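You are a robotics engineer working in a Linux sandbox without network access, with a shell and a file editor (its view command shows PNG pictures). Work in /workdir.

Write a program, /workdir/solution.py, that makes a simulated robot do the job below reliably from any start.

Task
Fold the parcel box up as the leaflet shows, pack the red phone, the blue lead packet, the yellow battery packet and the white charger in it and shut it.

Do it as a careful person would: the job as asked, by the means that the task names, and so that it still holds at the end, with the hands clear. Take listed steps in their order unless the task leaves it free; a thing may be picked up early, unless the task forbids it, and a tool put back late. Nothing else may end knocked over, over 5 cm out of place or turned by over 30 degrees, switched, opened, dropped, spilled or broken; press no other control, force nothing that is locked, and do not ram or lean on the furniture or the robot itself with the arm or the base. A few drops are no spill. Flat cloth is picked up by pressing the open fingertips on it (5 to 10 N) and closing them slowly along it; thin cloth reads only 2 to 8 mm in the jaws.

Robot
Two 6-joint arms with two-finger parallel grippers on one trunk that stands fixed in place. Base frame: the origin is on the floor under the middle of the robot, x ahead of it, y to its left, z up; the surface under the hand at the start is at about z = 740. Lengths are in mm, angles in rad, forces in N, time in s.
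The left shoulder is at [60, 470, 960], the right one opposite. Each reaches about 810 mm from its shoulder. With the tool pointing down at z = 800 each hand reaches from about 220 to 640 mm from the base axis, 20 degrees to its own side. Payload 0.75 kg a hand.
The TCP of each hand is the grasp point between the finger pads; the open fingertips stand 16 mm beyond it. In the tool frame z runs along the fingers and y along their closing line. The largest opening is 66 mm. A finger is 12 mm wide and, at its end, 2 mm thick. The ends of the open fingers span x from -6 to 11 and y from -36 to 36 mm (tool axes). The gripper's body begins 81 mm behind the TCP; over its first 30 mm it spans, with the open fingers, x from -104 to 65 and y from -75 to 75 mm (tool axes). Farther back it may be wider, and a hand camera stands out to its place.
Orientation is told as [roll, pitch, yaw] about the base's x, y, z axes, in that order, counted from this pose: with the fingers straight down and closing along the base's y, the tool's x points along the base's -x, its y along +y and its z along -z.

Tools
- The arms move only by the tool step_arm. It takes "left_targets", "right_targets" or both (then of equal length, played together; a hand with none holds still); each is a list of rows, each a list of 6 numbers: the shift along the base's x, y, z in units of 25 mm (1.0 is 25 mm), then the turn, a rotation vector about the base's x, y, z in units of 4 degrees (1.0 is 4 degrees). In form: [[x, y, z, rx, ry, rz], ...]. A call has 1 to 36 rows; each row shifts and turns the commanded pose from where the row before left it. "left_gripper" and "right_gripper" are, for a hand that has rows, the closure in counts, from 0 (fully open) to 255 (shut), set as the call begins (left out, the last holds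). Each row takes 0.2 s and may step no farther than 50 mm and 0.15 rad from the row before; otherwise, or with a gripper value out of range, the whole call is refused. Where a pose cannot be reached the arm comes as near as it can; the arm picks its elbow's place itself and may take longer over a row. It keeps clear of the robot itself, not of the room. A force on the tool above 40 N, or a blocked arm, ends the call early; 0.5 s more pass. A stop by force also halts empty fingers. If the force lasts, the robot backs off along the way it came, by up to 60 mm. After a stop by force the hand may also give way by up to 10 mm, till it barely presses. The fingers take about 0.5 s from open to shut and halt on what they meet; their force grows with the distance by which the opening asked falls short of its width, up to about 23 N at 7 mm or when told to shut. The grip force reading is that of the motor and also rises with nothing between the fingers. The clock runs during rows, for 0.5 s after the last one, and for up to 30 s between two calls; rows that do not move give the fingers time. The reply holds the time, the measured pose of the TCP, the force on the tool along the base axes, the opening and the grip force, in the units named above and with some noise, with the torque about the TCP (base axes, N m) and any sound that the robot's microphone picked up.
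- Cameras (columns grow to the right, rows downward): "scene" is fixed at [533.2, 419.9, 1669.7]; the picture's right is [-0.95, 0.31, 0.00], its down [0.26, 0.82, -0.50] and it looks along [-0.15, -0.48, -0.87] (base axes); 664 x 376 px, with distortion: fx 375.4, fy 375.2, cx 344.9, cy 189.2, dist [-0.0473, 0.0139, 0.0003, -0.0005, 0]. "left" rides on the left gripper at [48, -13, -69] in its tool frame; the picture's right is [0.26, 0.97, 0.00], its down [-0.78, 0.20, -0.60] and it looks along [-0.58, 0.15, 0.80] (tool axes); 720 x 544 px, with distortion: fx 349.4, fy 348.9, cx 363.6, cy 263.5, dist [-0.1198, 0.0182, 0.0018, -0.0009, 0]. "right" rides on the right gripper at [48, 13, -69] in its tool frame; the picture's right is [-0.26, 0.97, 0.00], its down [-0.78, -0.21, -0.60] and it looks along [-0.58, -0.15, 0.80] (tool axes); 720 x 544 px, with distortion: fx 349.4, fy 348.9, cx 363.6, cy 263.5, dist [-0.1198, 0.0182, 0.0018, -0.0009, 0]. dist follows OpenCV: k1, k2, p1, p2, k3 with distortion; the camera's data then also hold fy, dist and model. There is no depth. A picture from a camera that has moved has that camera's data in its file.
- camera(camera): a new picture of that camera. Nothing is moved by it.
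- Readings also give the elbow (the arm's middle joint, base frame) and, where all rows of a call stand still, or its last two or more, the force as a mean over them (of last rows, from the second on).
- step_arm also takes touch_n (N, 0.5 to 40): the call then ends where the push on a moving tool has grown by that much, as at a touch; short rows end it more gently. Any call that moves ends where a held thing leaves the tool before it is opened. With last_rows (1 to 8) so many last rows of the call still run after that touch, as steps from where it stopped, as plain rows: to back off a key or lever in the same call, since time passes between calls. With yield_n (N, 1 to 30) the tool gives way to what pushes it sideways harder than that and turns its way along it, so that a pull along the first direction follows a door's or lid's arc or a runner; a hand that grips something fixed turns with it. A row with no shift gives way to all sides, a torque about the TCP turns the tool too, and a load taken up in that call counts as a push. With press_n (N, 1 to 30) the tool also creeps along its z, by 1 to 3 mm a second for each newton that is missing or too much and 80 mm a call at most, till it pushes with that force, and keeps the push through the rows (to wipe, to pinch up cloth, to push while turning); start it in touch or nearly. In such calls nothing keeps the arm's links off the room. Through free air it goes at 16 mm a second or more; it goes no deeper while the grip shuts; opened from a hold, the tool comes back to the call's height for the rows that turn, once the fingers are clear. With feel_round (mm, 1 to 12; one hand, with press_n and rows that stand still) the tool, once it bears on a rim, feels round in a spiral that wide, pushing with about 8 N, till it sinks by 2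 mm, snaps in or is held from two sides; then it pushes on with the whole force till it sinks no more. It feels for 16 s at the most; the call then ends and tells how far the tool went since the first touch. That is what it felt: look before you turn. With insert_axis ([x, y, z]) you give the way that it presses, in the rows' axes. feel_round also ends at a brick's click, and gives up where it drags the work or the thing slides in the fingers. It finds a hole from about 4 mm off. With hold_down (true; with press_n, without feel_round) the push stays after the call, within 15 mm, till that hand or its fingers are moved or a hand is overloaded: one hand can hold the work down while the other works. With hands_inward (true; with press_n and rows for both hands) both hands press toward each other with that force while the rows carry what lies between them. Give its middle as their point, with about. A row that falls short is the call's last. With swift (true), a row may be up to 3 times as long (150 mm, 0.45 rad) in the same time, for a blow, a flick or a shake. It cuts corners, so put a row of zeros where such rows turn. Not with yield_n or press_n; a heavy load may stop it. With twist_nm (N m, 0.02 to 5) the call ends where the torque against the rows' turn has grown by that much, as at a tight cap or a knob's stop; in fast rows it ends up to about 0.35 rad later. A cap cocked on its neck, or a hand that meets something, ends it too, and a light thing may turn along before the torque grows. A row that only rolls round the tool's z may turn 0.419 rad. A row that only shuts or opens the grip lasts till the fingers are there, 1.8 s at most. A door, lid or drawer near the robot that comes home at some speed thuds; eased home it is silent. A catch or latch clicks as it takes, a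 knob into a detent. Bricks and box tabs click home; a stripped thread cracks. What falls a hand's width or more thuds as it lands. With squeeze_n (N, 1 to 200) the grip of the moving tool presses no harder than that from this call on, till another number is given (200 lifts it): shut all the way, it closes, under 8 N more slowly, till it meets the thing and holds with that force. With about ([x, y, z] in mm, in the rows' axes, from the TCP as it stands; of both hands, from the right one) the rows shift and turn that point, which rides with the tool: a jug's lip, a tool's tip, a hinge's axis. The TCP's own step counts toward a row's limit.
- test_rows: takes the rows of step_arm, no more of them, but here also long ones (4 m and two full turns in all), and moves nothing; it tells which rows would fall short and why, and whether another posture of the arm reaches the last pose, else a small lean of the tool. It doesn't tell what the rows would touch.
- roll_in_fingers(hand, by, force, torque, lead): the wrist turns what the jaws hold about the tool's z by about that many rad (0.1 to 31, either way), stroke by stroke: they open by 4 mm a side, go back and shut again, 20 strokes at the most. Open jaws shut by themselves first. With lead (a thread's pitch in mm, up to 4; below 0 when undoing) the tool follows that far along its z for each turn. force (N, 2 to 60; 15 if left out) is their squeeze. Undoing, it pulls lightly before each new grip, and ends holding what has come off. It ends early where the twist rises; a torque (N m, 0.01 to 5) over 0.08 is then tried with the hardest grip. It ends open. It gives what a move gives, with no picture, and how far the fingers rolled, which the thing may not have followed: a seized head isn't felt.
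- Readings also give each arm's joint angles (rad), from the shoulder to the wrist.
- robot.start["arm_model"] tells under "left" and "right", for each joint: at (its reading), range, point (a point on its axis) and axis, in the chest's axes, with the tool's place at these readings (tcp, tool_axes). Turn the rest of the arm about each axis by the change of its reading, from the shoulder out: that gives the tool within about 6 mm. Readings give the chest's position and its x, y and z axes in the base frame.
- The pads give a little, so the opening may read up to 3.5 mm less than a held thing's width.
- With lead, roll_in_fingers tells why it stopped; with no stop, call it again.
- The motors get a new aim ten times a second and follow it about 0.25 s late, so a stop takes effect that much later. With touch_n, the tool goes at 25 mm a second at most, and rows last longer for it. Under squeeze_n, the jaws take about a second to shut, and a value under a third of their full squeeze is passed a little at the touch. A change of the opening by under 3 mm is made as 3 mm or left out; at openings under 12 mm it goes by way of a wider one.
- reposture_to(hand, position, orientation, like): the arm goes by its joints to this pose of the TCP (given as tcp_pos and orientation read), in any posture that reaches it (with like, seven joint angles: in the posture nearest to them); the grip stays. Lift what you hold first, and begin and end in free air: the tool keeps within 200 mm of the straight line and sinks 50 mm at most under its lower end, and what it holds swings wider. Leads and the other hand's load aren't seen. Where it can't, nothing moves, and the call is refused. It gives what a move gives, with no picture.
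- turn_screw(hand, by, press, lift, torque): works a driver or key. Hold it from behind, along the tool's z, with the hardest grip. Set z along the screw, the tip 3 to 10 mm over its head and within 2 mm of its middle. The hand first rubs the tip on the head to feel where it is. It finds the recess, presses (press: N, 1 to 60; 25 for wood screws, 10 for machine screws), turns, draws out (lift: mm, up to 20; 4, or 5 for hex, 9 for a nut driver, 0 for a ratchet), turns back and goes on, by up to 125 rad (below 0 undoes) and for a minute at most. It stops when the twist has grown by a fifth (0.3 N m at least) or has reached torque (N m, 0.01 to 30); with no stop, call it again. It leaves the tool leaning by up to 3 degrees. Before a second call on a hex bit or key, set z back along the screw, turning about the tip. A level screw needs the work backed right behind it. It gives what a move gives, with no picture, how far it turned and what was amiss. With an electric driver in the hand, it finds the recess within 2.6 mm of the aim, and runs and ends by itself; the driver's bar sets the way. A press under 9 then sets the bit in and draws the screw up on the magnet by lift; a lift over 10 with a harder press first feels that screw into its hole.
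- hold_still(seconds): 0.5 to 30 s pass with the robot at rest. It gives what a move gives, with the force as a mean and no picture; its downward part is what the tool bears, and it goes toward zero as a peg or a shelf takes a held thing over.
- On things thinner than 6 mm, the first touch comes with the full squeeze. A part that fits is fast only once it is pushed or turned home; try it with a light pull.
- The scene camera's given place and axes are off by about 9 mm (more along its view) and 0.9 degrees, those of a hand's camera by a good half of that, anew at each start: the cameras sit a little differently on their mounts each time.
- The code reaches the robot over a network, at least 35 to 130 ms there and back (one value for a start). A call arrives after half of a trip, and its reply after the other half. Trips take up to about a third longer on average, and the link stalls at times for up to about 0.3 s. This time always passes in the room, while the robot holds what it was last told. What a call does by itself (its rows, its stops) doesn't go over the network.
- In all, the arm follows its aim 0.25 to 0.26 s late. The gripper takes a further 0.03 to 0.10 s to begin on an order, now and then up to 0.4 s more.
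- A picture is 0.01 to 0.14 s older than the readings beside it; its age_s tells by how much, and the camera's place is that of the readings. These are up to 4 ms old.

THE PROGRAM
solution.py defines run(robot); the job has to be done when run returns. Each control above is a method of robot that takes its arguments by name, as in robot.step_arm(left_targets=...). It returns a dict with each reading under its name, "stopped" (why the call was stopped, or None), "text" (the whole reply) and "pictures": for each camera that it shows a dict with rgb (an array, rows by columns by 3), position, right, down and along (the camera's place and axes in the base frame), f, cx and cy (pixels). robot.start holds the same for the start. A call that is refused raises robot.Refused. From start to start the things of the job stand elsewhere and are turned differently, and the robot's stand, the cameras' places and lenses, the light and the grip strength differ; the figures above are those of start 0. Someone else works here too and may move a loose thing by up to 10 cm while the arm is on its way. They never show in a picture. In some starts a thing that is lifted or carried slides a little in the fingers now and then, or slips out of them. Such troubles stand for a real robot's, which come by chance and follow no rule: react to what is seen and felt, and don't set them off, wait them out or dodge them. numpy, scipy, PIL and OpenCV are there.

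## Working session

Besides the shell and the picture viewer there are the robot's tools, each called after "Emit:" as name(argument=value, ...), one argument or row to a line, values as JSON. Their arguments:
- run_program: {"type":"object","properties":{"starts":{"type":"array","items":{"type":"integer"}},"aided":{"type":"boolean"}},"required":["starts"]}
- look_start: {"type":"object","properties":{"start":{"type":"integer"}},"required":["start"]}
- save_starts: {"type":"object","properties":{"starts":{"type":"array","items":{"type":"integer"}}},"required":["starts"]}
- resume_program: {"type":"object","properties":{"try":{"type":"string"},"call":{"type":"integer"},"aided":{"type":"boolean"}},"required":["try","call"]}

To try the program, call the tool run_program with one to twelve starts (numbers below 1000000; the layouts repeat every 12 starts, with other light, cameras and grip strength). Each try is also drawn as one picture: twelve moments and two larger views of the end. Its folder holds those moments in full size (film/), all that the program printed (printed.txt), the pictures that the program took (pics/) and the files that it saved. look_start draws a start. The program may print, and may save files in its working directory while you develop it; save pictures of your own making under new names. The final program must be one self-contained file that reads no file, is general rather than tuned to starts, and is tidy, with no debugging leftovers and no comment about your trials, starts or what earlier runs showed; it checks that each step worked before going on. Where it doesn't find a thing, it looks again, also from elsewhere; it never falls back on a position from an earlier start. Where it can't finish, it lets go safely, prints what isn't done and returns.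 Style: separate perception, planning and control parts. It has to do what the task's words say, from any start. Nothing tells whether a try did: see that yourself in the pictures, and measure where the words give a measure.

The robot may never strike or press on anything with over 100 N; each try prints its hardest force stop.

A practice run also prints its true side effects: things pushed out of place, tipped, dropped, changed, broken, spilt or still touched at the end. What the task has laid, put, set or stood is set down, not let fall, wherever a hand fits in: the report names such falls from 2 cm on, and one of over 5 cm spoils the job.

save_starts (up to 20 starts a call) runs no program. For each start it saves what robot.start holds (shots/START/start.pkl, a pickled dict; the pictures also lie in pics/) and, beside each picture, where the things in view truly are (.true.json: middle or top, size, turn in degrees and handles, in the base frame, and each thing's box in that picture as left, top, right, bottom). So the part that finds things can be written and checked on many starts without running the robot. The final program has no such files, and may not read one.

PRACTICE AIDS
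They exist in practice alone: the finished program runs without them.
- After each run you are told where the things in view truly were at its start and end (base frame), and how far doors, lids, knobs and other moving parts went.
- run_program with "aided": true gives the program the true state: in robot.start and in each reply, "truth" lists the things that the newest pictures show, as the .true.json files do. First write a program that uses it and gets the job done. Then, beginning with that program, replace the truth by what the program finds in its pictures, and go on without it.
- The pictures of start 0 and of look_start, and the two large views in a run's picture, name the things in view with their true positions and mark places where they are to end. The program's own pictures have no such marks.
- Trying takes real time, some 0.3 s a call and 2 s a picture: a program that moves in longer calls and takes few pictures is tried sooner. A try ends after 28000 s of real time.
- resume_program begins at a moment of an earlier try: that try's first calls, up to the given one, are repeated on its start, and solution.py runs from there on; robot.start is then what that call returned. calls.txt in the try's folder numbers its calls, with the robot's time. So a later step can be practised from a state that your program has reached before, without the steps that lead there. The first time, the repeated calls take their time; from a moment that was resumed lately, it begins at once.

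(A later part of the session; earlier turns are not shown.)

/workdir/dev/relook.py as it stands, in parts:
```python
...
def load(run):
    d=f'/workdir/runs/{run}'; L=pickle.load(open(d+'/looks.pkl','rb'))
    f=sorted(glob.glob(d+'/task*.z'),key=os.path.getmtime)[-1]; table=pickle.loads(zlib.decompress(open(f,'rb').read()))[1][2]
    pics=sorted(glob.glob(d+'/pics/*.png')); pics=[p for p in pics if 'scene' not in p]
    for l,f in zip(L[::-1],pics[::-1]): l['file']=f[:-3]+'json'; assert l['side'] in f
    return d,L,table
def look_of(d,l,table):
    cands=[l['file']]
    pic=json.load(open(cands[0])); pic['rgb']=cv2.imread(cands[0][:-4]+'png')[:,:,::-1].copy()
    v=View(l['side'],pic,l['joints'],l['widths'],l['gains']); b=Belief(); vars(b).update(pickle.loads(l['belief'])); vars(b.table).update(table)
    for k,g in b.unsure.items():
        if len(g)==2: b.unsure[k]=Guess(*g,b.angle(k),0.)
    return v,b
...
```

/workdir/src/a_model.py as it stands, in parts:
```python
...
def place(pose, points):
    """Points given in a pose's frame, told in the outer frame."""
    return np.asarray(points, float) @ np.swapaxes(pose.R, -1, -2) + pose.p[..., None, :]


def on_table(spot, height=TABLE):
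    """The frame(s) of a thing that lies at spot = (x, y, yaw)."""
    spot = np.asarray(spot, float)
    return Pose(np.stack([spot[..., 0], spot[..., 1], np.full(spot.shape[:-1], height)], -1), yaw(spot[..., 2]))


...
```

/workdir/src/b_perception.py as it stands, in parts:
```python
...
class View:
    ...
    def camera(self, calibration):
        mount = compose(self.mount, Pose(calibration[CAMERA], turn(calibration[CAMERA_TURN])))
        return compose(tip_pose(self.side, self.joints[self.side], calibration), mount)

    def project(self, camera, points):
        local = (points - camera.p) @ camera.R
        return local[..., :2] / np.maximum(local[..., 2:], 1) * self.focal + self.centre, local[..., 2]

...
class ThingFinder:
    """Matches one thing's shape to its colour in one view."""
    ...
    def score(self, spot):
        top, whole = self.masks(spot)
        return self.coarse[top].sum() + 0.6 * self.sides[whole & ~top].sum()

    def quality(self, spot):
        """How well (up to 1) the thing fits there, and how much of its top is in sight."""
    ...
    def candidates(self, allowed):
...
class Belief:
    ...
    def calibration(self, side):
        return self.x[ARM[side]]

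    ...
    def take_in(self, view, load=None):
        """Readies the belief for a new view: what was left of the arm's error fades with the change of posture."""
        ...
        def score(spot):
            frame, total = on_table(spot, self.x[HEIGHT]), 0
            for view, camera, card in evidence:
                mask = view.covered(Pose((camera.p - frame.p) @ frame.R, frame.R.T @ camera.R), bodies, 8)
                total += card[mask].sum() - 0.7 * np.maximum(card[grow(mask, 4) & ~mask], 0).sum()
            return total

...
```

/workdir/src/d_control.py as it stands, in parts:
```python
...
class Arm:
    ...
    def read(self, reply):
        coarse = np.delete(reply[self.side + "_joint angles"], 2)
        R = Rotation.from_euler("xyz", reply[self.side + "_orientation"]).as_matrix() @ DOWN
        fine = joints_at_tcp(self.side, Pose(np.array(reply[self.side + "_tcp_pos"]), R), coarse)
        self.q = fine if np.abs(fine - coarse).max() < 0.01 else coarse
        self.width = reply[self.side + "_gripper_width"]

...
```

Emit:
run_program(
  starts=[36,37,38,39,40,41,42,43,44,45,46,47],
  aided=true,
)

```text
start 36: the program ran to its end; ended at 1347 s after 551 calls; force stops 0; side effects: px battery was dropped, not set down; yellow battery packet was let fall 7 cm into its place; picture: runs/075_start36/film.png
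truly, at the start (base frame, mm): parcel box middle [303.0, -151.0, 741.0], turned 115.0 degrees; red phone middle [639.0, 120.0, 748.0], turned 115.0 degrees; parcel box inside top [302.0, -152.0, 743.0], turned 115.0 degrees; blue lead packet middle [553.0, 205.0, 750.0], turned 30.0 degrees; yellow battery packet middle [612.0, -126.0, 748.0], turned -28.0 degrees; white charger middle [531.0, 45.0, 752.0], turned -153.0 degrees; parcel box left side middle [358.0, -268.0, 741.0], turned to 0.0 degrees (shut 90.0, open 0.0); parcel box left front ear middle [455.0, -223.0, 741.0], turned to -0.0 degrees (shut 90.0, open 0.0); parcel box front wall middle [402.0, -105.0, 741.0], turned to -0.0 degrees (shut 90.0, open 0.0); parcel box left back ear middle [261.0, -314.0, 741.0], turned to 0.0 degrees (shut 90.0, open 0.0); parcel box right front ear middle [346.0, 11.0, 741.0], turned to -0.0 degrees (shut 90.0, open 0.0); parcel box wall top middle [430.0, -92.0, 741.0], turned to -0.0 degrees (shut 90.0, open 0.0); parcel box back wall middle [204.0, -198.0, 741.0], turned to -0.0 degrees (shut 90.0, open 0.0); parcel box inner wall middle [458.0, -79.0, 741.0], turned to -0.0 degrees (shut 90.0, open 0.0); parcel box right side middle [249.0, -35.0, 741.0], turned to 0.0 degrees (shut 90.0, open 0.0); parcel box left lid wing middle [157.0, -350.0, 741.0], turned to 0.0 degrees (shut 90.0, open 0.0)
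truly, at the end (base frame, mm): parcel box middle [449.0, 59.0, 741.0], turned 170.0 degrees; box leaflet middle [605.0, -436.0, 873.0], turned -131.0 degrees
truly, parts that move: parcel box left side turns from 90 (shut) to 0 (open) degrees: 0 at the start, -0.1 to 158.4 on the way, 90.4 at the end; parcel box left front ear turns from 90 (shut) to 0 (open) degrees: -0 at the start, -69.2 to 156.6 on the way, 89.6 at the end; parcel box front wall turns from 90 (shut) to 0 (open) degrees: -0 at the start, -0.2 to 90.6 on the way, 89.5 at the end; parcel box left back ear turns from 90 (shut) to 0 (open) degrees: 0 at the start, -69.1 to 155.8 on the way, 89.5 at the end; parcel box right front ear turns from 90 (shut) to 0 (open) degrees: -0 at the start, -52.2 to 156.7 on the way, 89.6 at the end; parcel box wall top turns from 90 (shut) to 0 (open) degrees: -0 at the start, -0 to 87.5 on the way, 86.4 at the end; parcel box back wall turns from 90 (shut) to 0 (open) degrees: -0 at the start, -1.1 to 90.5 on the way, 87.3 at the end; parcel box inner wall turns from 90 (shut) to 0 (open) degrees: -0 at the start, -5.8 to 154.6 on the way, 92.9 at the end
Trying again: forced drop.
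The yellow battery packet has fallen into the box and can't be taken up again; it stays as it lies.
DONE

start 37: the program ran to its end; ended at 1151 s after 458 calls; force stops 0; side effects: px phone was dropped, not set down; red phone was let fall 9 cm into its place; picture: runs/075_start37/film.png
truly, at the start (base frame, mm): parcel box middle [444.0, -54.0, 741.0], turned -171.0 degrees; red phone middle [352.0, 239.0, 748.0], turned -94.0 degrees; parcel box inside top [444.0, -55.0, 743.0], turned -171.0 degrees; blue lead packet middle [389.0, 373.0, 750.0], turned 129.0 degrees; yellow battery packet middle [508.0, 243.0, 748.0], turned 152.0 degrees; white charger middle [536.0, 360.0, 752.0], turned 126.0 degrees; parcel box right side middle [316.0, -75.0, 741.0], turned to 0.0 degrees (shut 90.0, open 0.0); parcel box right front ear middle [299.0, 32.0, 741.0], turned to -0.0 degrees (shut 90.0, open 0.0); parcel box front wall middle [426.0, 54.0, 741.0], turned to -0.0 degrees (shut 90.0, open 0.0); parcel box right back ear middle [334.0, -181.0, 741.0], turned to 0.0 degrees (shut 90.0, open 0.0); parcel box wall top middle [421.0, 85.0, 741.0], turned to -0.0 degrees (shut 90.0, open 0.0); parcel box back wall middle [462.0, -161.0, 741.0], turned to -0.0 degrees (shut 90.0, open 0.0); parcel box inner wall middle [416.0, 115.0, 741.0], turned to -0.0 degrees (shut 90.0, open 0.0); parcel box left side middle [571.0, -33.0, 741.0], turned to 0.0 degrees (shut 90.0, open 0.0); parcel box left front ear middle [554.0, 74.0, 741.0], turned to -0.0 degrees (shut 90.0, open 0.0); parcel box right lid wing middle [362.0, -287.0, 741.0], turned to 0.0 degrees (shut 90.0, open 0.0)
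truly, at the end (base frame, mm): parcel box wall top middle [404.0, 145.0, 797.0], turned to 84.1 degrees (shut 90.0, open 0.0)
truly, parts that move: parcel box right side turns from 90 (shut) to 0 (open) degrees: 0 at the start, 0 to 147.7 on the way, 88.9 at the end; parcel box right front ear turns from 90 (shut) to 0 (open) degrees: -0 at the start, -31.3 to 155.8 on the way, 89.6 at the end; parcel box front wall turns from 90 (shut) to 0 (open) degrees: -0 at the start, -0.2 to 90.5 on the way, 89.5 at the end; parcel box right back ear turns from 90 (shut) to 0 (open) degrees: 0 at the start, -31.3 to 156 on the way, 89.4 at the end; parcel box wall top turns from 90 (shut) to 0 (open) degrees: -0 at the start, -0.2 to 84.9 on the way, 84.1 at the end; parcel box back wall turns from 90 (shut) to 0 (open) degrees: -0 at the start, -0.4 to 90.5 on the way, 87.5 at the end; parcel box inner wall turns from 90 (shut) to 0 (open) degrees: -0 at the start, -3 to 154.6 on the way, 95.1 at the end; parcel box left side turns from 90 (shut) to 0 (open) degrees: 0 at the start, 0 to 158.2 on the way, 89.1 at the end
Trying again: forced drop.
The red phone has fallen into the box and can't be taken up again; it stays as it lies.
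Trying again: the fingers missed the yellow battery packet.
Trying again: the yellow battery packet is no longer where it was.
DONE

start 38: the program ran to its end; ended at 1339 s after 538 calls; force stops 0; side effects: px phone was dropped, not set down; red phone was let fall 8 cm into its place; picture: runs/075_start38/film.png
truly, at the start (base frame, mm): parcel box middle [350.0, -34.0, 741.0], turned 162.0 degrees; red phone middle [313.0, 240.0, 748.0], turned -107.0 degrees; parcel box inside top [350.0, -36.0, 743.0], turned 162.0 degrees; blue lead packet middle [403.0, 370.0, 750.0], turned -160.0 degrees; yellow battery packet middle [568.0, 298.0, 748.0], turned 94.0 degrees; white charger middle [436.0, 222.0, 752.0], turned -42.0 degrees; parcel box right side middle [227.0, 5.0, 741.0], turned to -0.0 degrees (shut 90.0, open 0.0); parcel box back wall middle [317.0, -138.0, 741.0], turned to -0.0 degrees (shut 90.0, open 0.0); parcel box right back ear middle [195.0, -98.0, 741.0], turned to 0.0 degrees (shut 90.0, open 0.0); parcel box front wall middle [383.0, 70.0, 741.0], turned to -0.0 degrees (shut 90.0, open 0.0); parcel box right front ear middle [259.0, 107.0, 741.0], turned to -0.0 degrees (shut 90.0, open 0.0); parcel box wall top middle [392.0, 99.0, 741.0], turned to -0.0 degrees (shut 90.0, open 0.0); parcel box left side middle [473.0, -73.0, 741.0], turned to 0.0 degrees (shut 90.0, open 0.0); parcel box inner wall middle [401.0, 128.0, 741.0], turned to -0.0 degrees (shut 90.0, open 0.0); parcel box lid middle [286.0, -238.0, 741.0], turned to -0.0 degrees (shut 90.0, open 0.0); parcel box left back ear middle [441.0, -176.0, 741.0], turned to 0.0 degrees (shut 90.0, open 0.0)
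truly, at the end (base frame, mm): parcel box middle [397.0, 59.0, 741.0], turned 177.0 degrees; parcel box inside top [397.0, 57.0, 743.0], turned 177.0 degrees; parcel box wall top middle [402.0, 137.0, 797.0], turned to 86.2 degrees (shut 90.0, open 0.0)
truly, parts that move: parcel box right side turns from 90 (shut) to 0 (open) degrees: -0 at the start, -0 to 153.5 on the way, 91 at the end; parcel box back wall turns from 90 (shut) to 0 (open) degrees: -0 at the start, -1.1 to 90.5 on the way, 87.9 at the end; parcel box right back ear turns from 90 (shut) to 0 (open) degrees: 0 at the start, -54.3 to 155.3 on the way, 89.5 at the end; parcel box front wall turns from 90 (shut) to 0 (open) degrees: -0 at the start, -0.2 to 90.6 on the way, 89.5 at the end; parcel box right front ear turns from 90 (shut) to 0 (open) degrees: -0 at the start, -54.3 to 157.2 on the way, 89.6 at the end; parcel box wall top turns from 90 (shut) to 0 (open) degrees: -0 at the start, -0.1 to 87.9 on the way, 86.2 at the end; parcel box left side turns from 90 (shut) to 0 (open) degrees: 0 at the start, 0 to 159.3 on the way, 89.7 at the end; parcel box inner wall turns from 90 (shut) to 0 (open) degrees: -0 at the start, -4.5 to 154.6 on the way, 93 at the end
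Trying again: forced drop.
DONE

start 39: the program ran to its end; ended at 1156 s after 469 calls; force stops 0; side effects: px lead was dropped, not set down; blue lead packet was let fall 8 cm into its place; picture: runs/075_start39/film.png
truly, at the start (base frame, mm): parcel box middle [401.0, -126.0, 741.0], turned -155.0 degrees; red phone middle [287.0, 128.0, 748.0], turned -112.0 degrees; parcel box inside top [402.0, -127.0, 743.0], turned -155.0 degrees; blue lead packet middle [357.0, 233.0, 750.0], turned -67.0 degrees; yellow battery packet middle [460.0, 168.0, 748.0], turned -28.0 degrees; white charger middle [515.0, 287.0, 752.0], turned -12.0 degrees; parcel box right front ear middle [239.0, -84.0, 741.0], turned to -0.0 degrees (shut 90.0, open 0.0); parcel box front wall middle [355.0, -27.0, 741.0], turned to -0.0 degrees (shut 90.0, open 0.0); parcel box wall top middle [341.0, 1.0, 741.0], turned to -0.0 degrees (shut 90.0, open 0.0); parcel box inner wall middle [328.0, 28.0, 741.0], turned to -0.0 degrees (shut 90.0, open 0.0); parcel box right side middle [284.0, -181.0, 741.0], turned to 0.0 degrees (shut 90.0, open 0.0); parcel box left front ear middle [472.0, 26.0, 741.0], turned to -0.0 degrees (shut 90.0, open 0.0); parcel box right back ear middle [330.0, -278.0, 741.0], turned to 0.0 degrees (shut 90.0, open 0.0); parcel box back wall middle [448.0, -225.0, 741.0], turned to -0.0 degrees (shut 90.0, open 0.0); parcel box left side middle [518.0, -71.0, 741.0], turned to 0.0 degrees (shut 90.0, open 0.0); parcel box left back ear middle [564.0, -168.0, 741.0], turned to 0.0 degrees (shut 90.0, open 0.0)
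truly, at the end (base frame, mm): parcel box inside top [409.0, 61.0, 743.0], turned 175.0 degrees; parcel box wall top middle [417.0, 141.0, 797.0], turned to 84.5 degrees (shut 90.0, open 0.0)
truly, parts that move: parcel box right front ear turns from 90 (shut) to 0 (open) degrees: -0 at the start, -42.7 to 156.3 on the way, 89.6 at the end; parcel box front wall turns from 90 (shut) to 0 (open) degrees: -0 at the start, -0.2 to 90.6 on the way, 89.5 at the end; parcel box wall top turns from 90 (shut) to 0 (open) degrees: -0 at the start, -0 to 85.3 on the way, 84.5 at the end; parcel box inner wall turns from 90 (shut) to 0 (open) degrees: -0 at the start, -6.2 to 154.6 on the way, 94.8 at the end; parcel box right side turns from 90 (shut) to 0 (open) degrees: 0 at the start, 0 to 150.4 on the way, 88.9 at the end; parcel box left front ear turns from 90 (shut) to 0 (open) degrees: -0 at the start, -70.3 to 156.8 on the way, 89.6 at the end; parcel box right back ear turns from 90 (shut) to 0 (open) degrees: 0 at the start, -42.6 to 156.3 on the way, 89.5 at the end; parcel box back wall turns from 90 (shut) to 0 (open) degrees: -0 at the start, -1.1 to 90.5 on the way, 87.9 at the end
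Trying again: forced drop.
The blue lead packet has fallen into the box and can't be taken up again; it stays as it lies.
DONE

start 40: the program ran to its end; ended at 1170 s after 483 calls; force stops 1, the hardest at 40 N; side effects: px phone was dropped, not set down; red phone was let fall 7 cm into its place; picture: runs/075_start40/film.png
truly, at the start (base frame, mm): parcel box middle [411.0, -31.0, 741.0], turned 153.0 degrees; red phone middle [316.0, 262.0, 748.0], turned -175.0 degrees; parcel box inside top [410.0, -33.0, 743.0], turned 153.0 degrees; blue lead packet middle [455.0, 350.0, 750.0], turned -151.0 degrees; yellow battery packet middle [593.0, 163.0, 748.0], turned -94.0 degrees; white charger middle [544.0, 335.0, 752.0], turned 88.0 degrees; parcel box right front ear middle [345.0, 123.0, 741.0], turned to -0.0 degrees (shut 90.0, open 0.0); parcel box right back ear middle [247.0, -69.0, 741.0], turned to 0.0 degrees (shut 90.0, open 0.0); parcel box right side middle [296.0, 27.0, 741.0], turned to 0.0 degrees (shut 90.0, open 0.0); parcel box inner wall middle [488.0, 121.0, 741.0], turned to -0.0 degrees (shut 90.0, open 0.0); parcel box back wall middle [362.0, -128.0, 741.0], turned to -0.0 degrees (shut 90.0, open 0.0); parcel box wall top middle [474.0, 94.0, 741.0], turned to -0.0 degrees (shut 90.0, open 0.0); parcel box right lid wing middle [208.0, -171.0, 741.0], turned to 0.0 degrees (shut 90.0, open 0.0); parcel box front wall middle [460.0, 66.0, 741.0], turned to -0.0 degrees (shut 90.0, open 0.0); parcel box lid middle [315.0, -221.0, 741.0], turned to -0.0 degrees (shut 90.0, open 0.0); parcel box left back ear middle [477.0, -185.0, 741.0], turned to 0.0 degrees (shut 90.0, open 0.0)
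truly, at the end (base frame, mm): parcel box middle [406.0, 67.0, 741.0], turned 173.0 degrees; parcel box inside top [405.0, 65.0, 743.0], turned 173.0 degrees; parcel box wall top middle [415.0, 145.0, 797.0], turned to 81.5 degrees (shut 90.0, open 0.0)
truly, parts that move: parcel box right front ear turns from 90 (shut) to 0 (open) degrees: -0 at the start, -51.2 to 155.8 on the way, 89.6 at the end; parcel box right back ear turns from 90 (shut) to 0 (open) degrees: 0 at the start, -51.1 to 156.4 on the way, 89.5 at the end; parcel box right side turns from 90 (shut) to 0 (open) degrees: 0 at the start, 0 to 152.8 on the way, 89.1 at the end; parcel box inner wall turns from 90 (shut) to 0 (open) degrees: -0 at the start, -5.2 to 154.6 on the way, 97.7 at the end; parcel box back wall turns from 90 (shut) to 0 (open) degrees: -0 at the start, -0.8 to 90.5 on the way, 87.9 at the end; parcel box wall top turns from 90 (shut) to 0 (open) degrees: -0 at the start, -0.2 to 82.4 on the way, 81.5 at the end; parcel box right lid wing turns from 90 (shut) to 0 (open) degrees: 0 at the start, 0 to 171.7 on the way, 100.1 at the end; parcel box front wall turns from 90 (shut) to 0 (open) degrees: -0 at the start, -0.2 to 90.6 on the way, 89.5 at the end
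Trying again: stopped in row 2 (left hand): the force on the tool passed its limit at 40 N.
Trying again: forced drop.
DONE

start 41: the program ran to its end; ended at 1183 s after 485 calls; force stops 0; side effects: px lead was dropped, not set down; blue lead packet was let fall 8 cm into its place; picture: runs/075_start41/film.png
truly, at the start (base frame, mm): parcel box middle [348.0, -112.0, 741.0], turned -169.0 degrees; red phone middle [316.0, 163.0, 748.0], turned -101.0 degrees; parcel box inside top [348.0, -114.0, 743.0], turned -169.0 degrees; blue lead packet middle [278.0, 288.0, 750.0], turned 45.0 degrees; yellow battery packet middle [455.0, 115.0, 748.0], turned 37.0 degrees; white charger middle [397.0, 389.0, 752.0], turned -83.0 degrees; parcel box front wall middle [327.0, -5.0, 741.0], turned to -0.0 degrees (shut 90.0, open 0.0); parcel box wall top middle [321.0, 25.0, 741.0], turned to -0.0 degrees (shut 90.0, open 0.0); parcel box right front ear middle [201.0, -31.0, 741.0], turned to -0.0 degrees (shut 90.0, open 0.0); parcel box inner wall middle [316.0, 55.0, 741.0], turned to -0.0 degrees (shut 90.0, open 0.0); parcel box right side middle [221.0, -137.0, 741.0], turned to 0.0 degrees (shut 90.0, open 0.0); parcel box left front ear middle [454.0, 18.0, 741.0], turned to -0.0 degrees (shut 90.0, open 0.0); parcel box left side middle [475.0, -88.0, 741.0], turned to 0.0 degrees (shut 90.0, open 0.0); parcel box back wall middle [368.0, -220.0, 741.0], turned to -0.0 degrees (shut 90.0, open 0.0); parcel box right back ear middle [241.0, -242.0, 741.0], turned to 0.0 degrees (shut 90.0, open 0.0); parcel box left back ear middle [495.0, -194.0, 741.0], turned to 0.0 degrees (shut 90.0, open 0.0)
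truly, at the end (base frame, mm): parcel box middle [394.0, 70.0, 741.0], turned -176.0 degrees; parcel box inside top [394.0, 68.0, 743.0], turned -176.0 degrees; parcel box wall top middle [389.0, 148.0, 797.0], turned to 84.8 degrees (shut 90.0, open 0.0)
truly, parts that move: parcel box front wall turns from 90 (shut) to 0 (open) degrees: -0 at the start, -0.2 to 90.6 on the way, 89.5 at the end; parcel box wall top turns from 90 (shut) to 0 (open) degrees: -0 at the start, -0.2 to 85.6 on the way, 84.8 at the end; parcel box right front ear turns from 90 (shut) to 0 (open) degrees: -0 at the start, -21.8 to 155.6 on the way, 89.6 at the end; parcel box inner wall turns from 90 (shut) to 0 (open) degrees: -0 at the start, -3.7 to 154.6 on the way, 94.4 at the end; parcel box right side turns from 90 (shut) to 0 (open) degrees: 0 at the start, 0 to 150.9 on the way, 89.7 at the end; parcel box left front ear turns from 90 (shut) to 0 (open) degrees: -0 at the start, -68.9 to 157.2 on the way, 89.6 at the end; parcel box left side turns from 90 (shut) to 0 (open) degrees: 0 at the start, 0 to 158.4 on the way, 89.7 at the end; parcel box back wall turns from 90 (shut) to 0 (open) degrees: -0 at the start, -0.8 to 90.5 on the way, 87.9 at the end
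Trying again: forced drop.
DONE

start 42: the program ran to its end; ended at 1194 s after 483 calls; force stops 0; side effects: px phone was dropped, not set down; red phone was let fall 9 cm into its place; picture: runs/075_start42/film.png
truly, at the start (base frame, mm): parcel box middle [346.0, -170.0, 741.0], turned -177.0 degrees; red phone middle [323.0, 136.0, 748.0], turned -68.0 degrees; parcel box inside top [346.0, -172.0, 743.0], turned -177.0 degrees; blue lead packet middle [306.0, 265.0, 750.0], turned 157.0 degrees; yellow battery packet middle [513.0, 137.0, 748.0], turned -102.0 degrees; white charger middle [433.0, 358.0, 752.0], turned -176.0 degrees; parcel box inner wall middle [338.0, 0.0, 741.0], turned to -0.0 degrees (shut 90.0, open 0.0); parcel box front wall middle [341.0, -61.0, 741.0], turned to -0.0 degrees (shut 90.0, open 0.0); parcel box right front ear middle [212.0, -69.0, 741.0], turned to -0.0 degrees (shut 90.0, open 0.0); parcel box wall top middle [339.0, -30.0, 741.0], turned to -0.0 degrees (shut 90.0, open 0.0); parcel box right side middle [217.0, -177.0, 741.0], turned to 0.0 degrees (shut 90.0, open 0.0); parcel box left front ear middle [470.0, -57.0, 741.0], turned to -0.0 degrees (shut 90.0, open 0.0); parcel box back wall middle [351.0, -280.0, 741.0], turned to -0.0 degrees (shut 90.0, open 0.0); parcel box right back ear middle [223.0, -284.0, 741.0], turned to 0.0 degrees (shut 90.0, open 0.0); parcel box left side middle [475.0, -164.0, 741.0], turned to 0.0 degrees (shut 90.0, open 0.0); parcel box left back ear middle [480.0, -272.0, 741.0], turned to 0.0 degrees (shut 90.0, open 0.0)
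truly, at the end (base frame, mm): parcel box middle [405.0, 67.0, 741.0], turned 175.0 degrees; parcel box inside top [404.0, 66.0, 743.0], turned 175.0 degrees; parcel box wall top middle [411.0, 146.0, 797.0], turned to 83.4 degrees (shut 90.0, open 0.0)
truly, parts that move: parcel box inner wall turns from 90 (shut) to 0 (open) degrees: -0 at the start, -2.4 to 154.6 on the way, 95.8 at the end; parcel box front wall turns from 90 (shut) to 0 (open) degrees: -0 at the start, -0.2 to 90.6 on the way, 89.5 at the end; parcel box right front ear turns from 90 (shut) to 0 (open) degrees: -0 at the start, -51.8 to 155.1 on the way, 89.6 at the end; parcel box wall top turns from 90 (shut) to 0 (open) degrees: -0 at the start, -0 to 84.6 on the way, 83.4 at the end; parcel box right side turns from 90 (shut) to 0 (open) degrees: 0 at the start, 0 to 152.9 on the way, 89.7 at the end; parcel box left front ear turns from 90 (shut) to 0 (open) degrees: -0 at the start, -65.3 to 153.4 on the way, 89.6 at the end; parcel box back wall turns from 90 (shut) to 0 (open) degrees: -0 at the start, -0.9 to 90.5 on the way, 87.9 at the end; parcel box right back ear turns from 90 (shut) to 0 (open) degrees: 0 at the start, -51.8 to 156.9 on the way, 89.5 at the end
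Trying again: forced drop.
Trying again: stopped in row 7 (right hand): the held thing left the tool.
Trying again: the red phone is no longer where it was.
DONE

start 43: the program ran to its end; ended at 1064 s after 417 calls; force stops 0; side effects: px phone was dropped, not set down; red phone was let fall 11 cm into its place; picture: runs/075_start43/film.png
truly, at the start (base frame, mm): parcel box middle [374.0, -13.0, 741.0], turned -173.0 degrees; red phone middle [289.0, 369.0, 748.0], turned -99.0 degrees; parcel box inside top [375.0, -14.0, 743.0], turned -173.0 degrees; blue lead packet middle [414.0, 263.0, 750.0], turned 144.0 degrees; yellow battery packet middle [570.0, 366.0, 748.0], turned 21.0 degrees; white charger middle [302.0, 276.0, 752.0], turned 53.0 degrees; parcel box right front ear middle [233.0, 79.0, 741.0], turned to -0.0 degrees (shut 90.0, open 0.0); parcel box right side middle [246.0, -28.0, 741.0], turned to 0.0 degrees (shut 90.0, open 0.0); parcel box front wall middle [361.0, 96.0, 741.0], turned to -0.0 degrees (shut 90.0, open 0.0); parcel box wall top middle [358.0, 127.0, 741.0], turned to -0.0 degrees (shut 90.0, open 0.0); parcel box inner wall middle [354.0, 157.0, 741.0], turned to -0.0 degrees (shut 90.0, open 0.0); parcel box right back ear middle [259.0, -135.0, 741.0], turned to 0.0 degrees (shut 90.0, open 0.0); parcel box back wall middle [387.0, -121.0, 741.0], turned to -0.0 degrees (shut 90.0, open 0.0); parcel box left front ear middle [490.0, 110.0, 741.0], turned to -0.0 degrees (shut 90.0, open 0.0); parcel box left side middle [503.0, 3.0, 741.0], turned to 0.0 degrees (shut 90.0, open 0.0); parcel box left back ear middle [515.0, -104.0, 741.0], turned to 0.0 degrees (shut 90.0, open 0.0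)
truly, at the end (base frame, mm): parcel box middle [426.0, -48.0, 741.0], turned -180.0 degrees; red phone middle [389.0, -39.0, 751.0], turned 70.0 degrees; parcel box inside top [426.0, -50.0, 743.0], turned -180.0 degrees; blue lead packet middle [414.0, 263.0, 750.0], turned 144.0 degrees; yellow battery packet middle [570.0, 366.0, 748.0], turned 21.0 degrees; white charger middle [302.0, 276.0, 752.0], turned 53.0 degrees; parcel box lid flap middle [428.0, -259.0, 929.0], turned to 17.1 degrees (shut 90.0, open 0.0); parcel box right lid wing middle [309.0, -215.0, 845.0], turned to 0.1 degrees (shut 90.0, open 0.0); parcel box lid middle [427.0, -212.0, 842.0], turned to 15.9 degrees (shut 90.0, open 0.0); parcel box left lid wing middle [546.0, -213.0, 845.0], turned to 0.1 degrees (shut 90.0, open 0.0)
truly, parts that move: parcel box right front ear turns from 90 (shut) to 0 (open) degrees: -0 at the start, -42.1 to 152.1 on the way, 89.6 at the end; parcel box right side turns from 90 (shut) to 0 (open) degrees: 0 at the start, 0 to 150.3 on the way, 89.8 at the end; parcel box front wall turns from 90 (shut) to 0 (open) degrees: -0 at the start, -0.2 to 91.1 on the way, 89.5 at the end; parcel box wall top turns from 90 (shut) to 0 (open) degrees: -0 at the start, -0 to 85.9 on the way, 85.1 at the end; parcel box inner wall turns from 90 (shut) to 0 (open) degrees: -0 at the start, -4.3 to 154.6 on the way, 94.1 at the end; parcel box right back ear turns from 90 (shut) to 0 (open) degrees: 0 at the start, -42 to 157.6 on the way, 91.2 at the end; parcel box back wall turns from 90 (shut) to 0 (open) degrees: -0 at the start, -1.2 to 90.5 on the way, 41.5 at the end; parcel box left front ear turns from 90 (shut) to 0 (open) degrees: -0 at the start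, -68.2 to 152.7 on the way, 89.6 at the end
Trying again: the left arm is held up.
Trying again: stopped in row 25 (left hand): the held thing left the tool.
Trying again: the red phone is no longer where it was.
Trying again: the red phone is no longer where it was.
Trying again: the red phone is no longer where it was.
Trying again: the red phone is no longer where it was.
Trying again: the red phone is no longer where it was.
Trying again: the red phone is no longer where it was.
Trying again: the red phone is no longer where it was.
Trying again: the red phone is no longer where it was.
Trying again: the red phone is no longer where it was.
Trying again: the red phone is no longer where it was.
FAILED in 11 RuntimeError('too much trouble')

start 44: the program ran to its end; ended at 1206 s after 507 calls; force stops 1, the hardest at 40 N; side effects: px charger was dropped, not set down; white charger was let fall 8 cm into its place; picture: runs/075_start44/film.png
truly, at the start (base frame, mm): parcel box middle [379.0, -165.0, 741.0], turned 166.0 degrees; red phone middle [420.0, 102.0, 748.0], turned -102.0 degrees; parcel box inside top [379.0, -166.0, 743.0], turned 166.0 degrees; blue lead packet middle [426.0, 279.0, 750.0], turned 21.0 degrees; yellow battery packet middle [565.0, 122.0, 748.0], turned -43.0 degrees; white charger middle [275.0, 238.0, 752.0], turned -142.0 degrees; parcel box front wall middle [405.0, -59.0, 741.0], turned to -0.0 degrees (shut 90.0, open 0.0); parcel box right front ear middle [279.0, -30.0, 741.0], turned to -0.0 degrees (shut 90.0, open 0.0); parcel box wall top middle [412.0, -29.0, 741.0], turned to -0.0 degrees (shut 90.0, open 0.0); parcel box right side middle [254.0, -134.0, 741.0], turned to 0.0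 degrees (shut 90.0, open 0.0); parcel box inner wall middle [419.0, 1.0, 741.0], turned to -0.0 degrees (shut 90.0, open 0.0); parcel box back wall middle [354.0, -271.0, 741.0], turned to -0.0 degrees (shut 90.0, open 0.0); parcel box right back ear middle [229.0, -239.0, 741.0], turned to 0.0 degrees (shut 90.0, open 0.0); parcel box left front ear middle [530.0, -90.0, 741.0], turned to -0.0 degrees (shut 90.0, open 0.0); parcel box left side middle [505.0, -195.0, 741.0], turned to 0.0 degrees (shut 90.0, open 0.0); parcel box left back ear middle [480.0, -300.0, 741.0], turned to 0.0 degrees (shut 90.0, open 0.0)
truly, at the end (base frame, mm): parcel box middle [410.0, 67.0, 741.0], turned 175.0 degrees; parcel box inside top [410.0, 65.0, 743.0], turned 175.0 degrees; parcel box wall top middle [417.0, 145.0, 797.0], turned to 81.8 degrees (shut 90.0, open 0.0)
truly, parts that move: parcel box front wall turns from 90 (shut) to 0 (open) degrees: -0 at the start, -0.2 to 90.5 on the way, 89.5 at the end; parcel box right front ear turns from 90 (shut) to 0 (open) degrees: -0 at the start, -42.2 to 158 on the way, 89.6 at the end; parcel box wall top turns from 90 (shut) to 0 (open) degrees: -0 at the start, -0.1 to 82.6 on the way, 81.8 at the end; parcel box right side turns from 90 (shut) to 0 (open) degrees: 0 at the start, 0 to 150.3 on the way, 88.8 at the end; parcel box inner wall turns from 90 (shut) to 0 (open) degrees: -0 at the start, -3.7 to 154.6 on the way, 97.4 at the end; parcel box back wall turns from 90 (shut) to 0 (open) degrees: -0 at the start, -0.6 to 90.5 on the way, 87.9 at the end; parcel box right back ear turns from 90 (shut) to 0 (open) degrees: 0 at the start, -42.1 to 156.8 on the way, 89.5 at the end; parcel box left front ear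 turns from 90 (shut) to 0 (open) degrees: -0 at the start, -69.3 to 153.7 on the way, 89.6 at the end
Trying again: stopped in row 8 (left hand): the held thing left the tool.
Trying again: no hand can take the white charger.
Trying again: forced drop.
The white charger has fallen into the box and can't be taken up again; it stays as it lies.
DONE

start 45: the program ran to its end; ended at 1141 s after 462 calls; force stops 0; side effects: px battery was dropped, not set down; yellow battery packet was let fall 9 cm into its place; picture: runs/075_start45/film.png
truly, at the start (base frame, mm): parcel box middle [432.0, -58.0, 741.0], turned 178.0 degrees; red phone middle [352.0, 243.0, 748.0], turned -120.0 degrees; parcel box inside top [432.0, -60.0, 743.0], turned 178.0 degrees; blue lead packet middle [475.0, 364.0, 750.0], turned 57.0 degrees; yellow battery packet middle [589.0, 261.0, 748.0], turned 152.0 degrees; white charger middle [463.0, 276.0, 752.0], turned 46.0 degrees; parcel box right side middle [303.0, -53.0, 741.0], turned to 0.0 degrees (shut 90.0, open 0.0); parcel box right front ear middle [307.0, 55.0, 741.0], turned to -0.0 degrees (shut 90.0, open 0.0); parcel box front wall middle [436.0, 51.0, 741.0], turned to -0.0 degrees (shut 90.0, open 0.0); parcel box right back ear middle [298.0, -160.0, 741.0], turned to 0.0 degrees (shut 90.0, open 0.0); parcel box wall top middle [437.0, 82.0, 741.0], turned to -0.0 degrees (shut 90.0, open 0.0); parcel box back wall middle [427.0, -167.0, 741.0], turned to -0.0 degrees (shut 90.0, open 0.0); parcel box inner wall middle [438.0, 112.0, 741.0], turned to -0.0 degrees (shut 90.0, open 0.0); parcel box left side middle [561.0, -63.0, 741.0], turned to 0.0 degrees (shut 90.0, open 0.0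); parcel box left front ear middle [565.0, 44.0, 741.0], turned to -0.0 degrees (shut 90.0, open 0.0); parcel box right lid wing middle [305.0, -270.0, 741.0], turned to 0.0 degrees (shut 90.0, open 0.0)
truly, at the end (base frame, mm): parcel box middle [408.0, 59.0, 741.0], turned 173.0 degrees; parcel box inside top [407.0, 57.0, 743.0], turned 173.0 degrees; parcel box wall top middle [417.0, 137.0, 797.0], turned to 83.7 degrees (shut 90.0, open 0.0)
truly, parts that move: parcel box right side turns from 90 (shut) to 0 (open) degrees: 0 at the start, 0 to 152.6 on the way, 90.5 at the end; parcel box right front ear turns from 90 (shut) to 0 (open) degrees: -0 at the start, -50.9 to 155.4 on the way, 89.6 at the end; parcel box front wall turns from 90 (shut) to 0 (open) degrees: -0 at the start, -0.2 to 90.6 on the way, 89.5 at the end; parcel box right back ear turns from 90 (shut) to 0 (open) degrees: 0 at the start, -50.8 to 154.9 on the way, 89.5 at the end; parcel box wall top turns from 90 (shut) to 0 (open) degrees: -0 at the start, -0 to 84.4 on the way, 83.7 at the end; parcel box back wall turns from 90 (shut) to 0 (open) degrees: -0 at the start, -1.1 to 90.5 on the way, 87.9 at the end; parcel box inner wall turns from 90 (shut) to 0 (open) degrees: -0 at the start, -3.1 to 154.6 on the way, 95.6 at the end; parcel box left side turns from 90 (shut) to 0 (open) degrees: 0 at the start, 0 to 158.2 on the way, 89.7 at the end
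Trying again: forced drop.
DONE

start 46: the program ran to its end; ended at 1169 s after 497 calls; force stops 0; side effects: px battery was dropped, not set down; yellow battery packet was let fall 8 cm into its place; picture: runs/075_start46/film.png
truly, at the start (base frame, mm): parcel box middle [449.0, -155.0, 741.0], turned -150.0 degrees; red phone middle [376.0, 125.0, 748.0], turned -96.0 degrees; parcel box inside top [450.0, -157.0, 743.0], turned -150.0 degrees; blue lead packet middle [428.0, 242.0, 750.0], turned -59.0 degrees; yellow battery packet middle [541.0, 215.0, 748.0], turned 153.0 degrees; white charger middle [325.0, 251.0, 752.0], turned -58.0 degrees; parcel box right front ear middle [283.0, -126.0, 741.0], turned to -0.0 degrees (shut 90.0, open 0.0); parcel box front wall middle [394.0, -61.0, 741.0], turned to -0.0 degrees (shut 90.0, open 0.0); parcel box wall top middle [379.0, -34.0, 741.0], turned to -0.0 degrees (shut 90.0, open 0.0); parcel box right side middle [337.0, -220.0, 741.0], turned to 0.0 degrees (shut 90.0, open 0.0); parcel box inner wall middle [364.0, -8.0, 741.0], turned to -0.0 degrees (shut 90.0, open 0.0); parcel box left front ear middle [507.0, 2.0, 741.0], turned to -0.0 degrees (shut 90.0, open 0.0); parcel box right back ear middle [391.0, -313.0, 741.0], turned to 0.0 degrees (shut 90.0, open 0.0); parcel box back wall middle [503.0, -250.0, 741.0], turned to -0.0 degrees (shut 90.0, open 0.0); parcel box left side middle [561.0, -91.0, 741.0], turned to 0.0 degrees (shut 90.0, open 0.0); parcel box left back ear middle [614.0, -184.0, 741.0], turned to 0.0 degrees (shut 90.0, open 0.0)
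truly, at the end (base frame, mm): parcel box middle [394.0, 41.0, 741.0], turned -168.0 degrees; parcel box inside top [394.0, 39.0, 743.0], turned -168.0 degrees; parcel box wall top middle [378.0, 118.0, 797.0], turned to 85.9 degrees (shut 90.0, open 0.0)
truly, parts that move: parcel box right front ear turns from 90 (shut) to 0 (open) degrees: -0 at the start, -49.5 to 156.3 on the way, 89.6 at the end; parcel box front wall turns from 90 (shut) to 0 (open) degrees: -0 at the start, -0.2 to 90.6 on the way, 89.5 at the end; parcel box wall top turns from 90 (shut) to 0 (open) degrees: -0 at the start, -0.1 to 86.9 on the way, 85.9 at the end; parcel box right side turns from 90 (shut) to 0 (open) degrees: 0 at the start, 0 to 152.2 on the way, 89.7 at the end; parcel box inner wall turns from 90 (shut) to 0 (open) degrees: -0 at the start, -4.7 to 154.6 on the way, 93.4 at the end; parcel box left front ear turns from 90 (shut) to 0 (open) degrees: -0 at the start, -69.6 to 155.1 on the way, 89.6 at the end; parcel box right back ear turns from 90 (shut) to 0 (open) degrees: 0 at the start, -49.5 to 156.2 on the way, 89.5 at the end; parcel box back wall turns from 90 (shut) to 0 (open) degrees: -0 at the start, -0.9 to 90.5 on the way, 87.9 at the end
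Trying again: forced drop.
DONE

start 47: the program ran to its end; ended at 1163 s after 468 calls; force stops 0; side effects: px phone was dropped, not set down; red phone was let fall 7 cm into its place; picture: runs/075_start47/film.png
truly, at the start (base frame, mm): parcel box middle [430.0, -116.0, 741.0], turned 178.0 degrees; red phone middle [404.0, 221.0, 748.0], turned 88.0 degrees; parcel box inside top [430.0, -118.0, 743.0], turned 178.0 degrees; blue lead packet middle [608.0, 268.0, 750.0], turned 153.0 degrees; yellow battery packet middle [577.0, 161.0, 748.0], turned 170.0 degrees; white charger middle [546.0, 387.0, 752.0], turned -101.0 degrees; parcel box right side middle [301.0, -111.0, 741.0], turned to 0.0 degrees (shut 90.0, open 0.0); parcel box right front ear middle [305.0, -4.0, 741.0], turned to -0.0 degrees (shut 90.0, open 0.0); parcel box right back ear middle [298.0, -219.0, 741.0], turned to 0.0 degrees (shut 90.0, open 0.0); parcel box front wall middle [434.0, -7.0, 741.0], turned to -0.0 degrees (shut 90.0, open 0.0); parcel box back wall middle [427.0, -225.0, 741.0], turned to -0.0 degrees (shut 90.0, open 0.0); parcel box wall top middle [436.0, 24.0, 741.0], turned to -0.0 degrees (shut 90.0, open 0.0); parcel box inner wall middle [437.0, 54.0, 741.0], turned to -0.0 degrees (shut 90.0, open 0.0); parcel box left side middle [560.0, -121.0, 741.0], turned to 0.0 degrees (shut 90.0, open 0.0); parcel box right lid wing middle [305.0, -328.0, 741.0], turned to 0.0 degrees (shut 90.0, open 0.0); parcel box lid middle [423.0, -329.0, 741.0], turned to 0.0 degrees (shut 90.0, open 0.0)
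truly, at the end (base frame, mm): parcel box middle [413.0, 62.0, 741.0], turned 175.0 degrees; parcel box inside top [412.0, 60.0, 743.0], turned 175.0 degrees; parcel box wall top middle [420.0, 140.0, 797.0], turned to 82.3 degrees (shut 90.0, open 0.0)
truly, parts that move: parcel box right side turns from 90 (shut) to 0 (open) degrees: 0 at the start, 0 to 151.4 on the way, 89.7 at the end; parcel box right front ear turns from 90 (shut) to 0 (open) degrees: -0 at the start, -46.3 to 156.9 on the way, 89.6 at the end; parcel box right back ear turns from 90 (shut) to 0 (open) degrees: 0 at the start, -46.3 to 155.6 on the way, 89.5 at the end; parcel box front wall turns from 90 (shut) to 0 (open) degrees: -0 at the start, -0.2 to 90.5 on the way, 89.5 at the end; parcel box back wall turns from 90 (shut) to 0 (open) degrees: -0 at the start, -0.7 to 90.5 on the way, 87.9 at the end; parcel box wall top turns from 90 (shut) to 0 (open) degrees: -0 at the start, -0 to 83.1 on the way, 82.3 at the end; parcel box inner wall turns from 90 (shut) to 0 (open) degrees: -0 at the start, -3 to 154.6 on the way, 96.9 at the end; parcel box left side turns from 90 (shut) to 0 (open) degrees: 0 at the start, 0 to 153.5 on the way, 89.7 at the end
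Trying again: forced drop.
DONE
```

```bash
cd /workdir && sed -n '/^== 11/,$p' runs/075_start43/log.txt | cut -c1-190 | head -32; for s in 36 37 38 39 40 41 42 44 45 46 47; do echo "-- $s"; grep -A60 "FORCED" runs/075_start$s/log.txt | grep "FORCED\|find\|TROUBLE\|^==" | head -5 | sed 's/array//g' | cut -c1-170; done
```

```text
== 11 pack the things #259 t801
#260   l [  3. -36.  79.] e[1. 2. 0.] F[-6.  7. -4.] ff[0. 0. 0.] w66 g0
#262 find ('red phone', True, array([287., 378.,  82.]), None, ([289.0, 369.0, 748.0], -99.0, 0))
#263   l [ 129. -418.   38.] e[ 1. -1. -1.] F[1. 0. 3.] ff[0. 0. 0.] w66 g0
#264   l [ 137. -419.    5.] e[ 1. -1. -0.] F[-1. -0.  4.] ff[0. 0. 0.] w66 g0
#265   l [ 137. -419.    5.] e[ 1. -1. -1.] F[-2. -1.  8.] ff[0. 0. 0.] w48 g25
#266   l [ 136. -419.   80.] e[-0. -0. -1.] F[-0.  1. -6.] ff[0. 0. 0.] w48 g25
#267 ! stopped in row 25 (left hand): the held thing left the tool; the commanded pose is now the []
#267 TROUBLE stopped in row 25 (left hand): the held thing left the tool
#268 look l ok d[2. 7. 1.] fw=90 wt=85 iw=94 bw=42 flap=17 rs=90 rbe=91 rfe=90(86) ls=91 lfe=90
#269 look l ok d[2. 7. 1.] fw=90 wt=85 iw=94 bw=42 flap=17 rs=90 rbe=91 rfe=90(86) ls=91 lfe=90
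#269 find ('red phone', False, None, None, ([389.0, -39.0, 751.0], 70.0, 0))
#271 look l ok d[2. 9. 1.] fw=90 wt=85(82) iw=94 lid=16 flap=17 rs=90 rbe=91 rfe=90(86)
#271 find ('red phone', False, None, None, ([389.0, -39.0, 751.0], 70.0, 0))
#273 look l ok d[3. 9. 1.] fw=90 wt=85(82) iw=94 lid=16 flap=17 rs=90 rbe=91 rfe=90(86)
#273 find ('red phone', True, array([393., -30.,  72.]), None, ([389.0, -39.0, 751.0], 70.0, 0))
#276 find ('red phone', False, array([393., -30.,  72.]), None, ([389.0, -39.0, 751.0], 70.0, 0))
#276 TROUBLE the red phone is no longer where it was
#279 look l ok d[ 4. 10.  1.] fw=90 wt=85(82) iw=94 flap=17 rs=90 rbe=91 rfe=90(84) ls=91 lfe=90
#281 find ('red phone', False, None, None, ([389.0, -39.0, 751.0], 70.0, 0))
#283 find ('red phone', False, None, None, ([389.0, -39.0, 751.0], 70.0, 0))
#285 find ('red phone', False, None, None, ([389.0, -39.0, 751.0], 70.0, 0))
#287 find ('red phone', True, array([390., -28.,  70.]), None, ([389.0, -39.0, 751.0], 70.0, 0))
#290 find ('red phone', False, array([390., -28.,  70.]), None, ([389.0, -39.0, 751.0], 70.0, 0))
#290 TROUBLE the red phone is no longer where it was
#293 look l ok d[ 4. 10.  1.] fw=90 wt=85(82) iw=94 flap=17 rs=90 rbe=91 rfe=90(84) ls=91 lfe=90
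#295 find ('red phone', False, None, None, ([389.0, -39.0, 751.0], 70.0, 0))
#297 find ('red phone', False, None, None, ([389.0, -39.0, 751.0], 70.0, 0))
#299 find ('red phone', False, None, None, ([389.0, -39.0, 751.0], 70.0, 0))
#301 find ('red phone', True, array([390., -27.,  70.]), None, ([389.0, -39.0, 751.0], 70.0, 0))
#304 find ('red phone', False, array([390., -27.,  70.]), None, ([389.0, -39.0, 751.0], 70.0, 0))
#304 TROUBLE the red phone is no longer where it was
-- 36
FORCED DROP yellow battery packet [-13.  -0.  15.]
#383 TROUBLE forced drop
#386 find ('yellow battery packet', True, ([460., -39., 174.]), None, ([463.0, -42.0, 751.0], -6.0, 0))
#388 find ('white charger', True, ([538., 241.,  92.]), None, ([542.0, 238.0, 752.0], -89.0, 0))
#401 find ('white charger', True, ([455.,  22., 174.]), None, ([459.0, 18.0, 755.0], 175.0, 0))
-- 37
FORCED DROP red phone [  9. -26.  15.]
#267 TROUBLE forced drop
#269 find ('red phone', False, None, None, ([379.0, -15.0, 751.0], 3.0, 0))
#271 find ('red phone', False, None, None, ([379.0, -15.0, 751.0], 3.0, 0))
#273 find ('red phone', True, ([374., -11.,   2.]), None, ([379.0, -15.0, 751.0], 3.0, 0))
-- 38
FORCED DROP red phone [ 0.  0. 15.]
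#339 TROUBLE forced drop
#341 find ('red phone', True, ([374.,   8.,   0.]), None, ([369.0, 11.0, 751.0], 2.0, 0))
#344 find ('red phone', True, ([373.,   9.,   2.]), None, ([369.0, 11.0, 751.0], 2.0, 0))
#355 find ('red phone', True, ([375.,   6.,   2.]), None, ([371.0, 8.0, 751.0], -178.0, 0))
-- 39
FORCED DROP blue lead packet [ 4. 27. 15.]
#303 TROUBLE forced drop
#305 find ('blue lead packet', True, ([430., -28., 180.]), None, ([432.0, -30.0, 753.0], 0.0, 0))
#317 find ('yellow battery packet', True, ([462., 380., 120.]), None, ([466.0, 379.0, 748.0], -61.0, 0))
#329 find ('yellow battery packet', True, ([446., -16., 178.]), None, ([446.0, -18.0, 751.0], -1.0, 0))
-- 40
FORCED DROP red phone [ 0.  0. 15.]
#283 TROUBLE forced drop
#285 find ('red phone', True, ([358., -13.,  -6.]), None, ([352.0, -15.0, 751.0], -5.0, 0))
#288 find ('red phone', True, ([358., -14.,  -4.]), None, ([352.0, -15.0, 751.0], -5.0, 0))
#300 find ('red phone', True, ([358., -13., 176.]), None, ([350.0, -14.0, 751.0], 176.0, 0))
-- 41
FORCED DROP blue lead packet [15. -7. 15.]
#303 TROUBLE forced drop
#305 find ('blue lead packet', True, ([477.,   6.,   6.]), None, ([475.0, 6.0, 753.0], 5.0, 180))
#307 find ('blue lead packet', True, ([477.,   6.,   6.]), None, ([475.0, 6.0, 753.0], 5.0, 180))
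#318 find ('blue lead packet', True, ([435.,  -6.,   4.]), None, ([433.0, -6.0, 753.0], 4.0, 180))
-- 42
FORCED DROP red phone [-1. 11. 15.]
#266 TROUBLE forced drop
#268 find ('red phone', True, ([374., -25.,  -3.]), None, ([369.0, -22.0, 751.0], -2.0, 0))
#271 find ('red phone', True, ([373., -25.,  -3.]), None, ([369.0, -22.0, 751.0], -2.0, 0))
#275 TROUBLE stopped in row 7 (right hand): the held thing left the tool
-- 44
FORCED DROP white charger [-18.   5.  15.]
#369 TROUBLE forced drop
#371 find ('white charger', True, ([475.,  45., 180.]), None, ([474.0, 44.0, 755.0], -1.0, 0))
== 12 fold in the right wing #371 t1047
== 13 fold in the left wing #412 t1162
-- 45
FORCED DROP yellow battery packet [ 3.  8. 15.]
#300 TROUBLE forced drop
#302 find ('yellow battery packet', True, ([447., -29., 180.]), None, ([441.0, -31.0, 751.0], 1.0, 0))
#305 find ('yellow battery packet', True, ([446., -27., 182.]), None, ([441.0, -31.0, 751.0], 1.0, 0))
#316 find ('yellow battery packet', True, ([449., -25., 178.]), None, ([444.0, -28.0, 751.0], -2.0, 0))
-- 46
FORCED DROP yellow battery packet [-2. -3. 15.]
#323 TROUBLE forced drop
#325 find ('yellow battery packet', True, ([455.,   3.,  10.]), None, ([454.0, 6.0, 751.0], -170.0, 0))
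#327 find ('yellow battery packet', True, ([455.,   5.,  10.]), None, ([454.0, 6.0, 751.0], -170.0, 0))
#338 find ('yellow battery packet', True, ([457.,   2.,  12.]), None, ([456.0, 4.0, 751.0], -170.0, 0))
-- 47
FORCED DROP red phone [-15.  -7.  15.]
#269 TROUBLE forced drop
#271 find ('red phone', True, ([387.,  -3.,  -4.]), None, ([389.0, -4.0, 751.0], 176.0, 0))
#274 find ('red phone', True, ([385.,  -3.,  -4.]), None, ([389.0, -4.0, 751.0], 176.0, 0))
#285 find ('red phone', True, ([372., -15., 178.]), None, ([374.0, -17.0, 751.0], -2.0, 0))
```

```bash
cd /workdir && cat > dev/t2.py <<'EOF'
exec(open('/workdir/dev/relook.py').read().split("if __name__")[0])
ims=[]
for run,n,name in eval(sys.argv[1]):
    d,L,table=load(run); l=[l for l in L if l['n']==n][0]; v,b=look_of(d,l,table); b.take_in(v); t=l['truth'].get(name)
    cam=v.camera(b.calibration(v.side)); f=ThingFinder(name,v,cam,b.x[HEIGHT]); im=np.ascontiguousarray(np.dstack([np.clip(np.exp(v.light)/3*k,0,255) for k in (1-1.5*v.warm,1+2*v.green,1+1.5*v.warm)]).astype('u1'))
    ev=(np.dstack([f.evidence<0,f.evidence>0,f.evidence==0])*120).astype('u1')
    cands=list(f.candidates(lambda p:True)); print(run,n,b.things.get(name),t and (t['centre'],t['yaw']),[(c.round(),np.round(f.quality(c),2),f.score(c)) for c in cands])
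    for c,col in [(c,(255,255,255)) for c in [b.things.get(name)] if c is not None]+[(c,(0,255,255)) for c in cands]:
        uv=v.project(cam,place(on_table(c,b.x[HEIGHT]),THING_TOPS[name].corners))[0]
        for i in (im,ev): cv2.polylines(i,[cv2.convexHull(uv.astype('i4'))],1,col,1)
    ims+= [im,ev]
cv2.imwrite('w/a.png',cv2.resize(np.hstack([np.vstack(ims[k:k+2]) for k in range(0,len(ims),2)]),None,fx=.5,fy=.5,interpolation=cv2.INTER_AREA))
EOF
python dev/t2.py "[('075_start43',269,'red phone'),('075_start43',271,'red phone'),('075_start43',276,'red phone'),('075_start37',269,'red phone')]"
```

```text
075_start43 269 None ([389.0, -39.0, 751.0], 70.0) [(array([385., -44.,  90.]), array([0.4, 1. ]), np.float64(4582.4))]
075_start43 271 None ([389.0, -39.0, 751.0], 70.0) [(array([422., -40.,  63.]), array([0.6, 0.9]), np.float64(802.3))]
075_start43 276 [393.4 -30.1  71.5] ([389.0, -39.0, 751.0], 70.0) [(array([384., -18.,  62.]), array([0.2, 1. ]), np.float64(6007.4))]
075_start37 269 None ([379.0, -15.0, 751.0], 3.0) [(array([369., -24., 162.]), array([0.3, 0.8]), np.float64(4601.45))]
```

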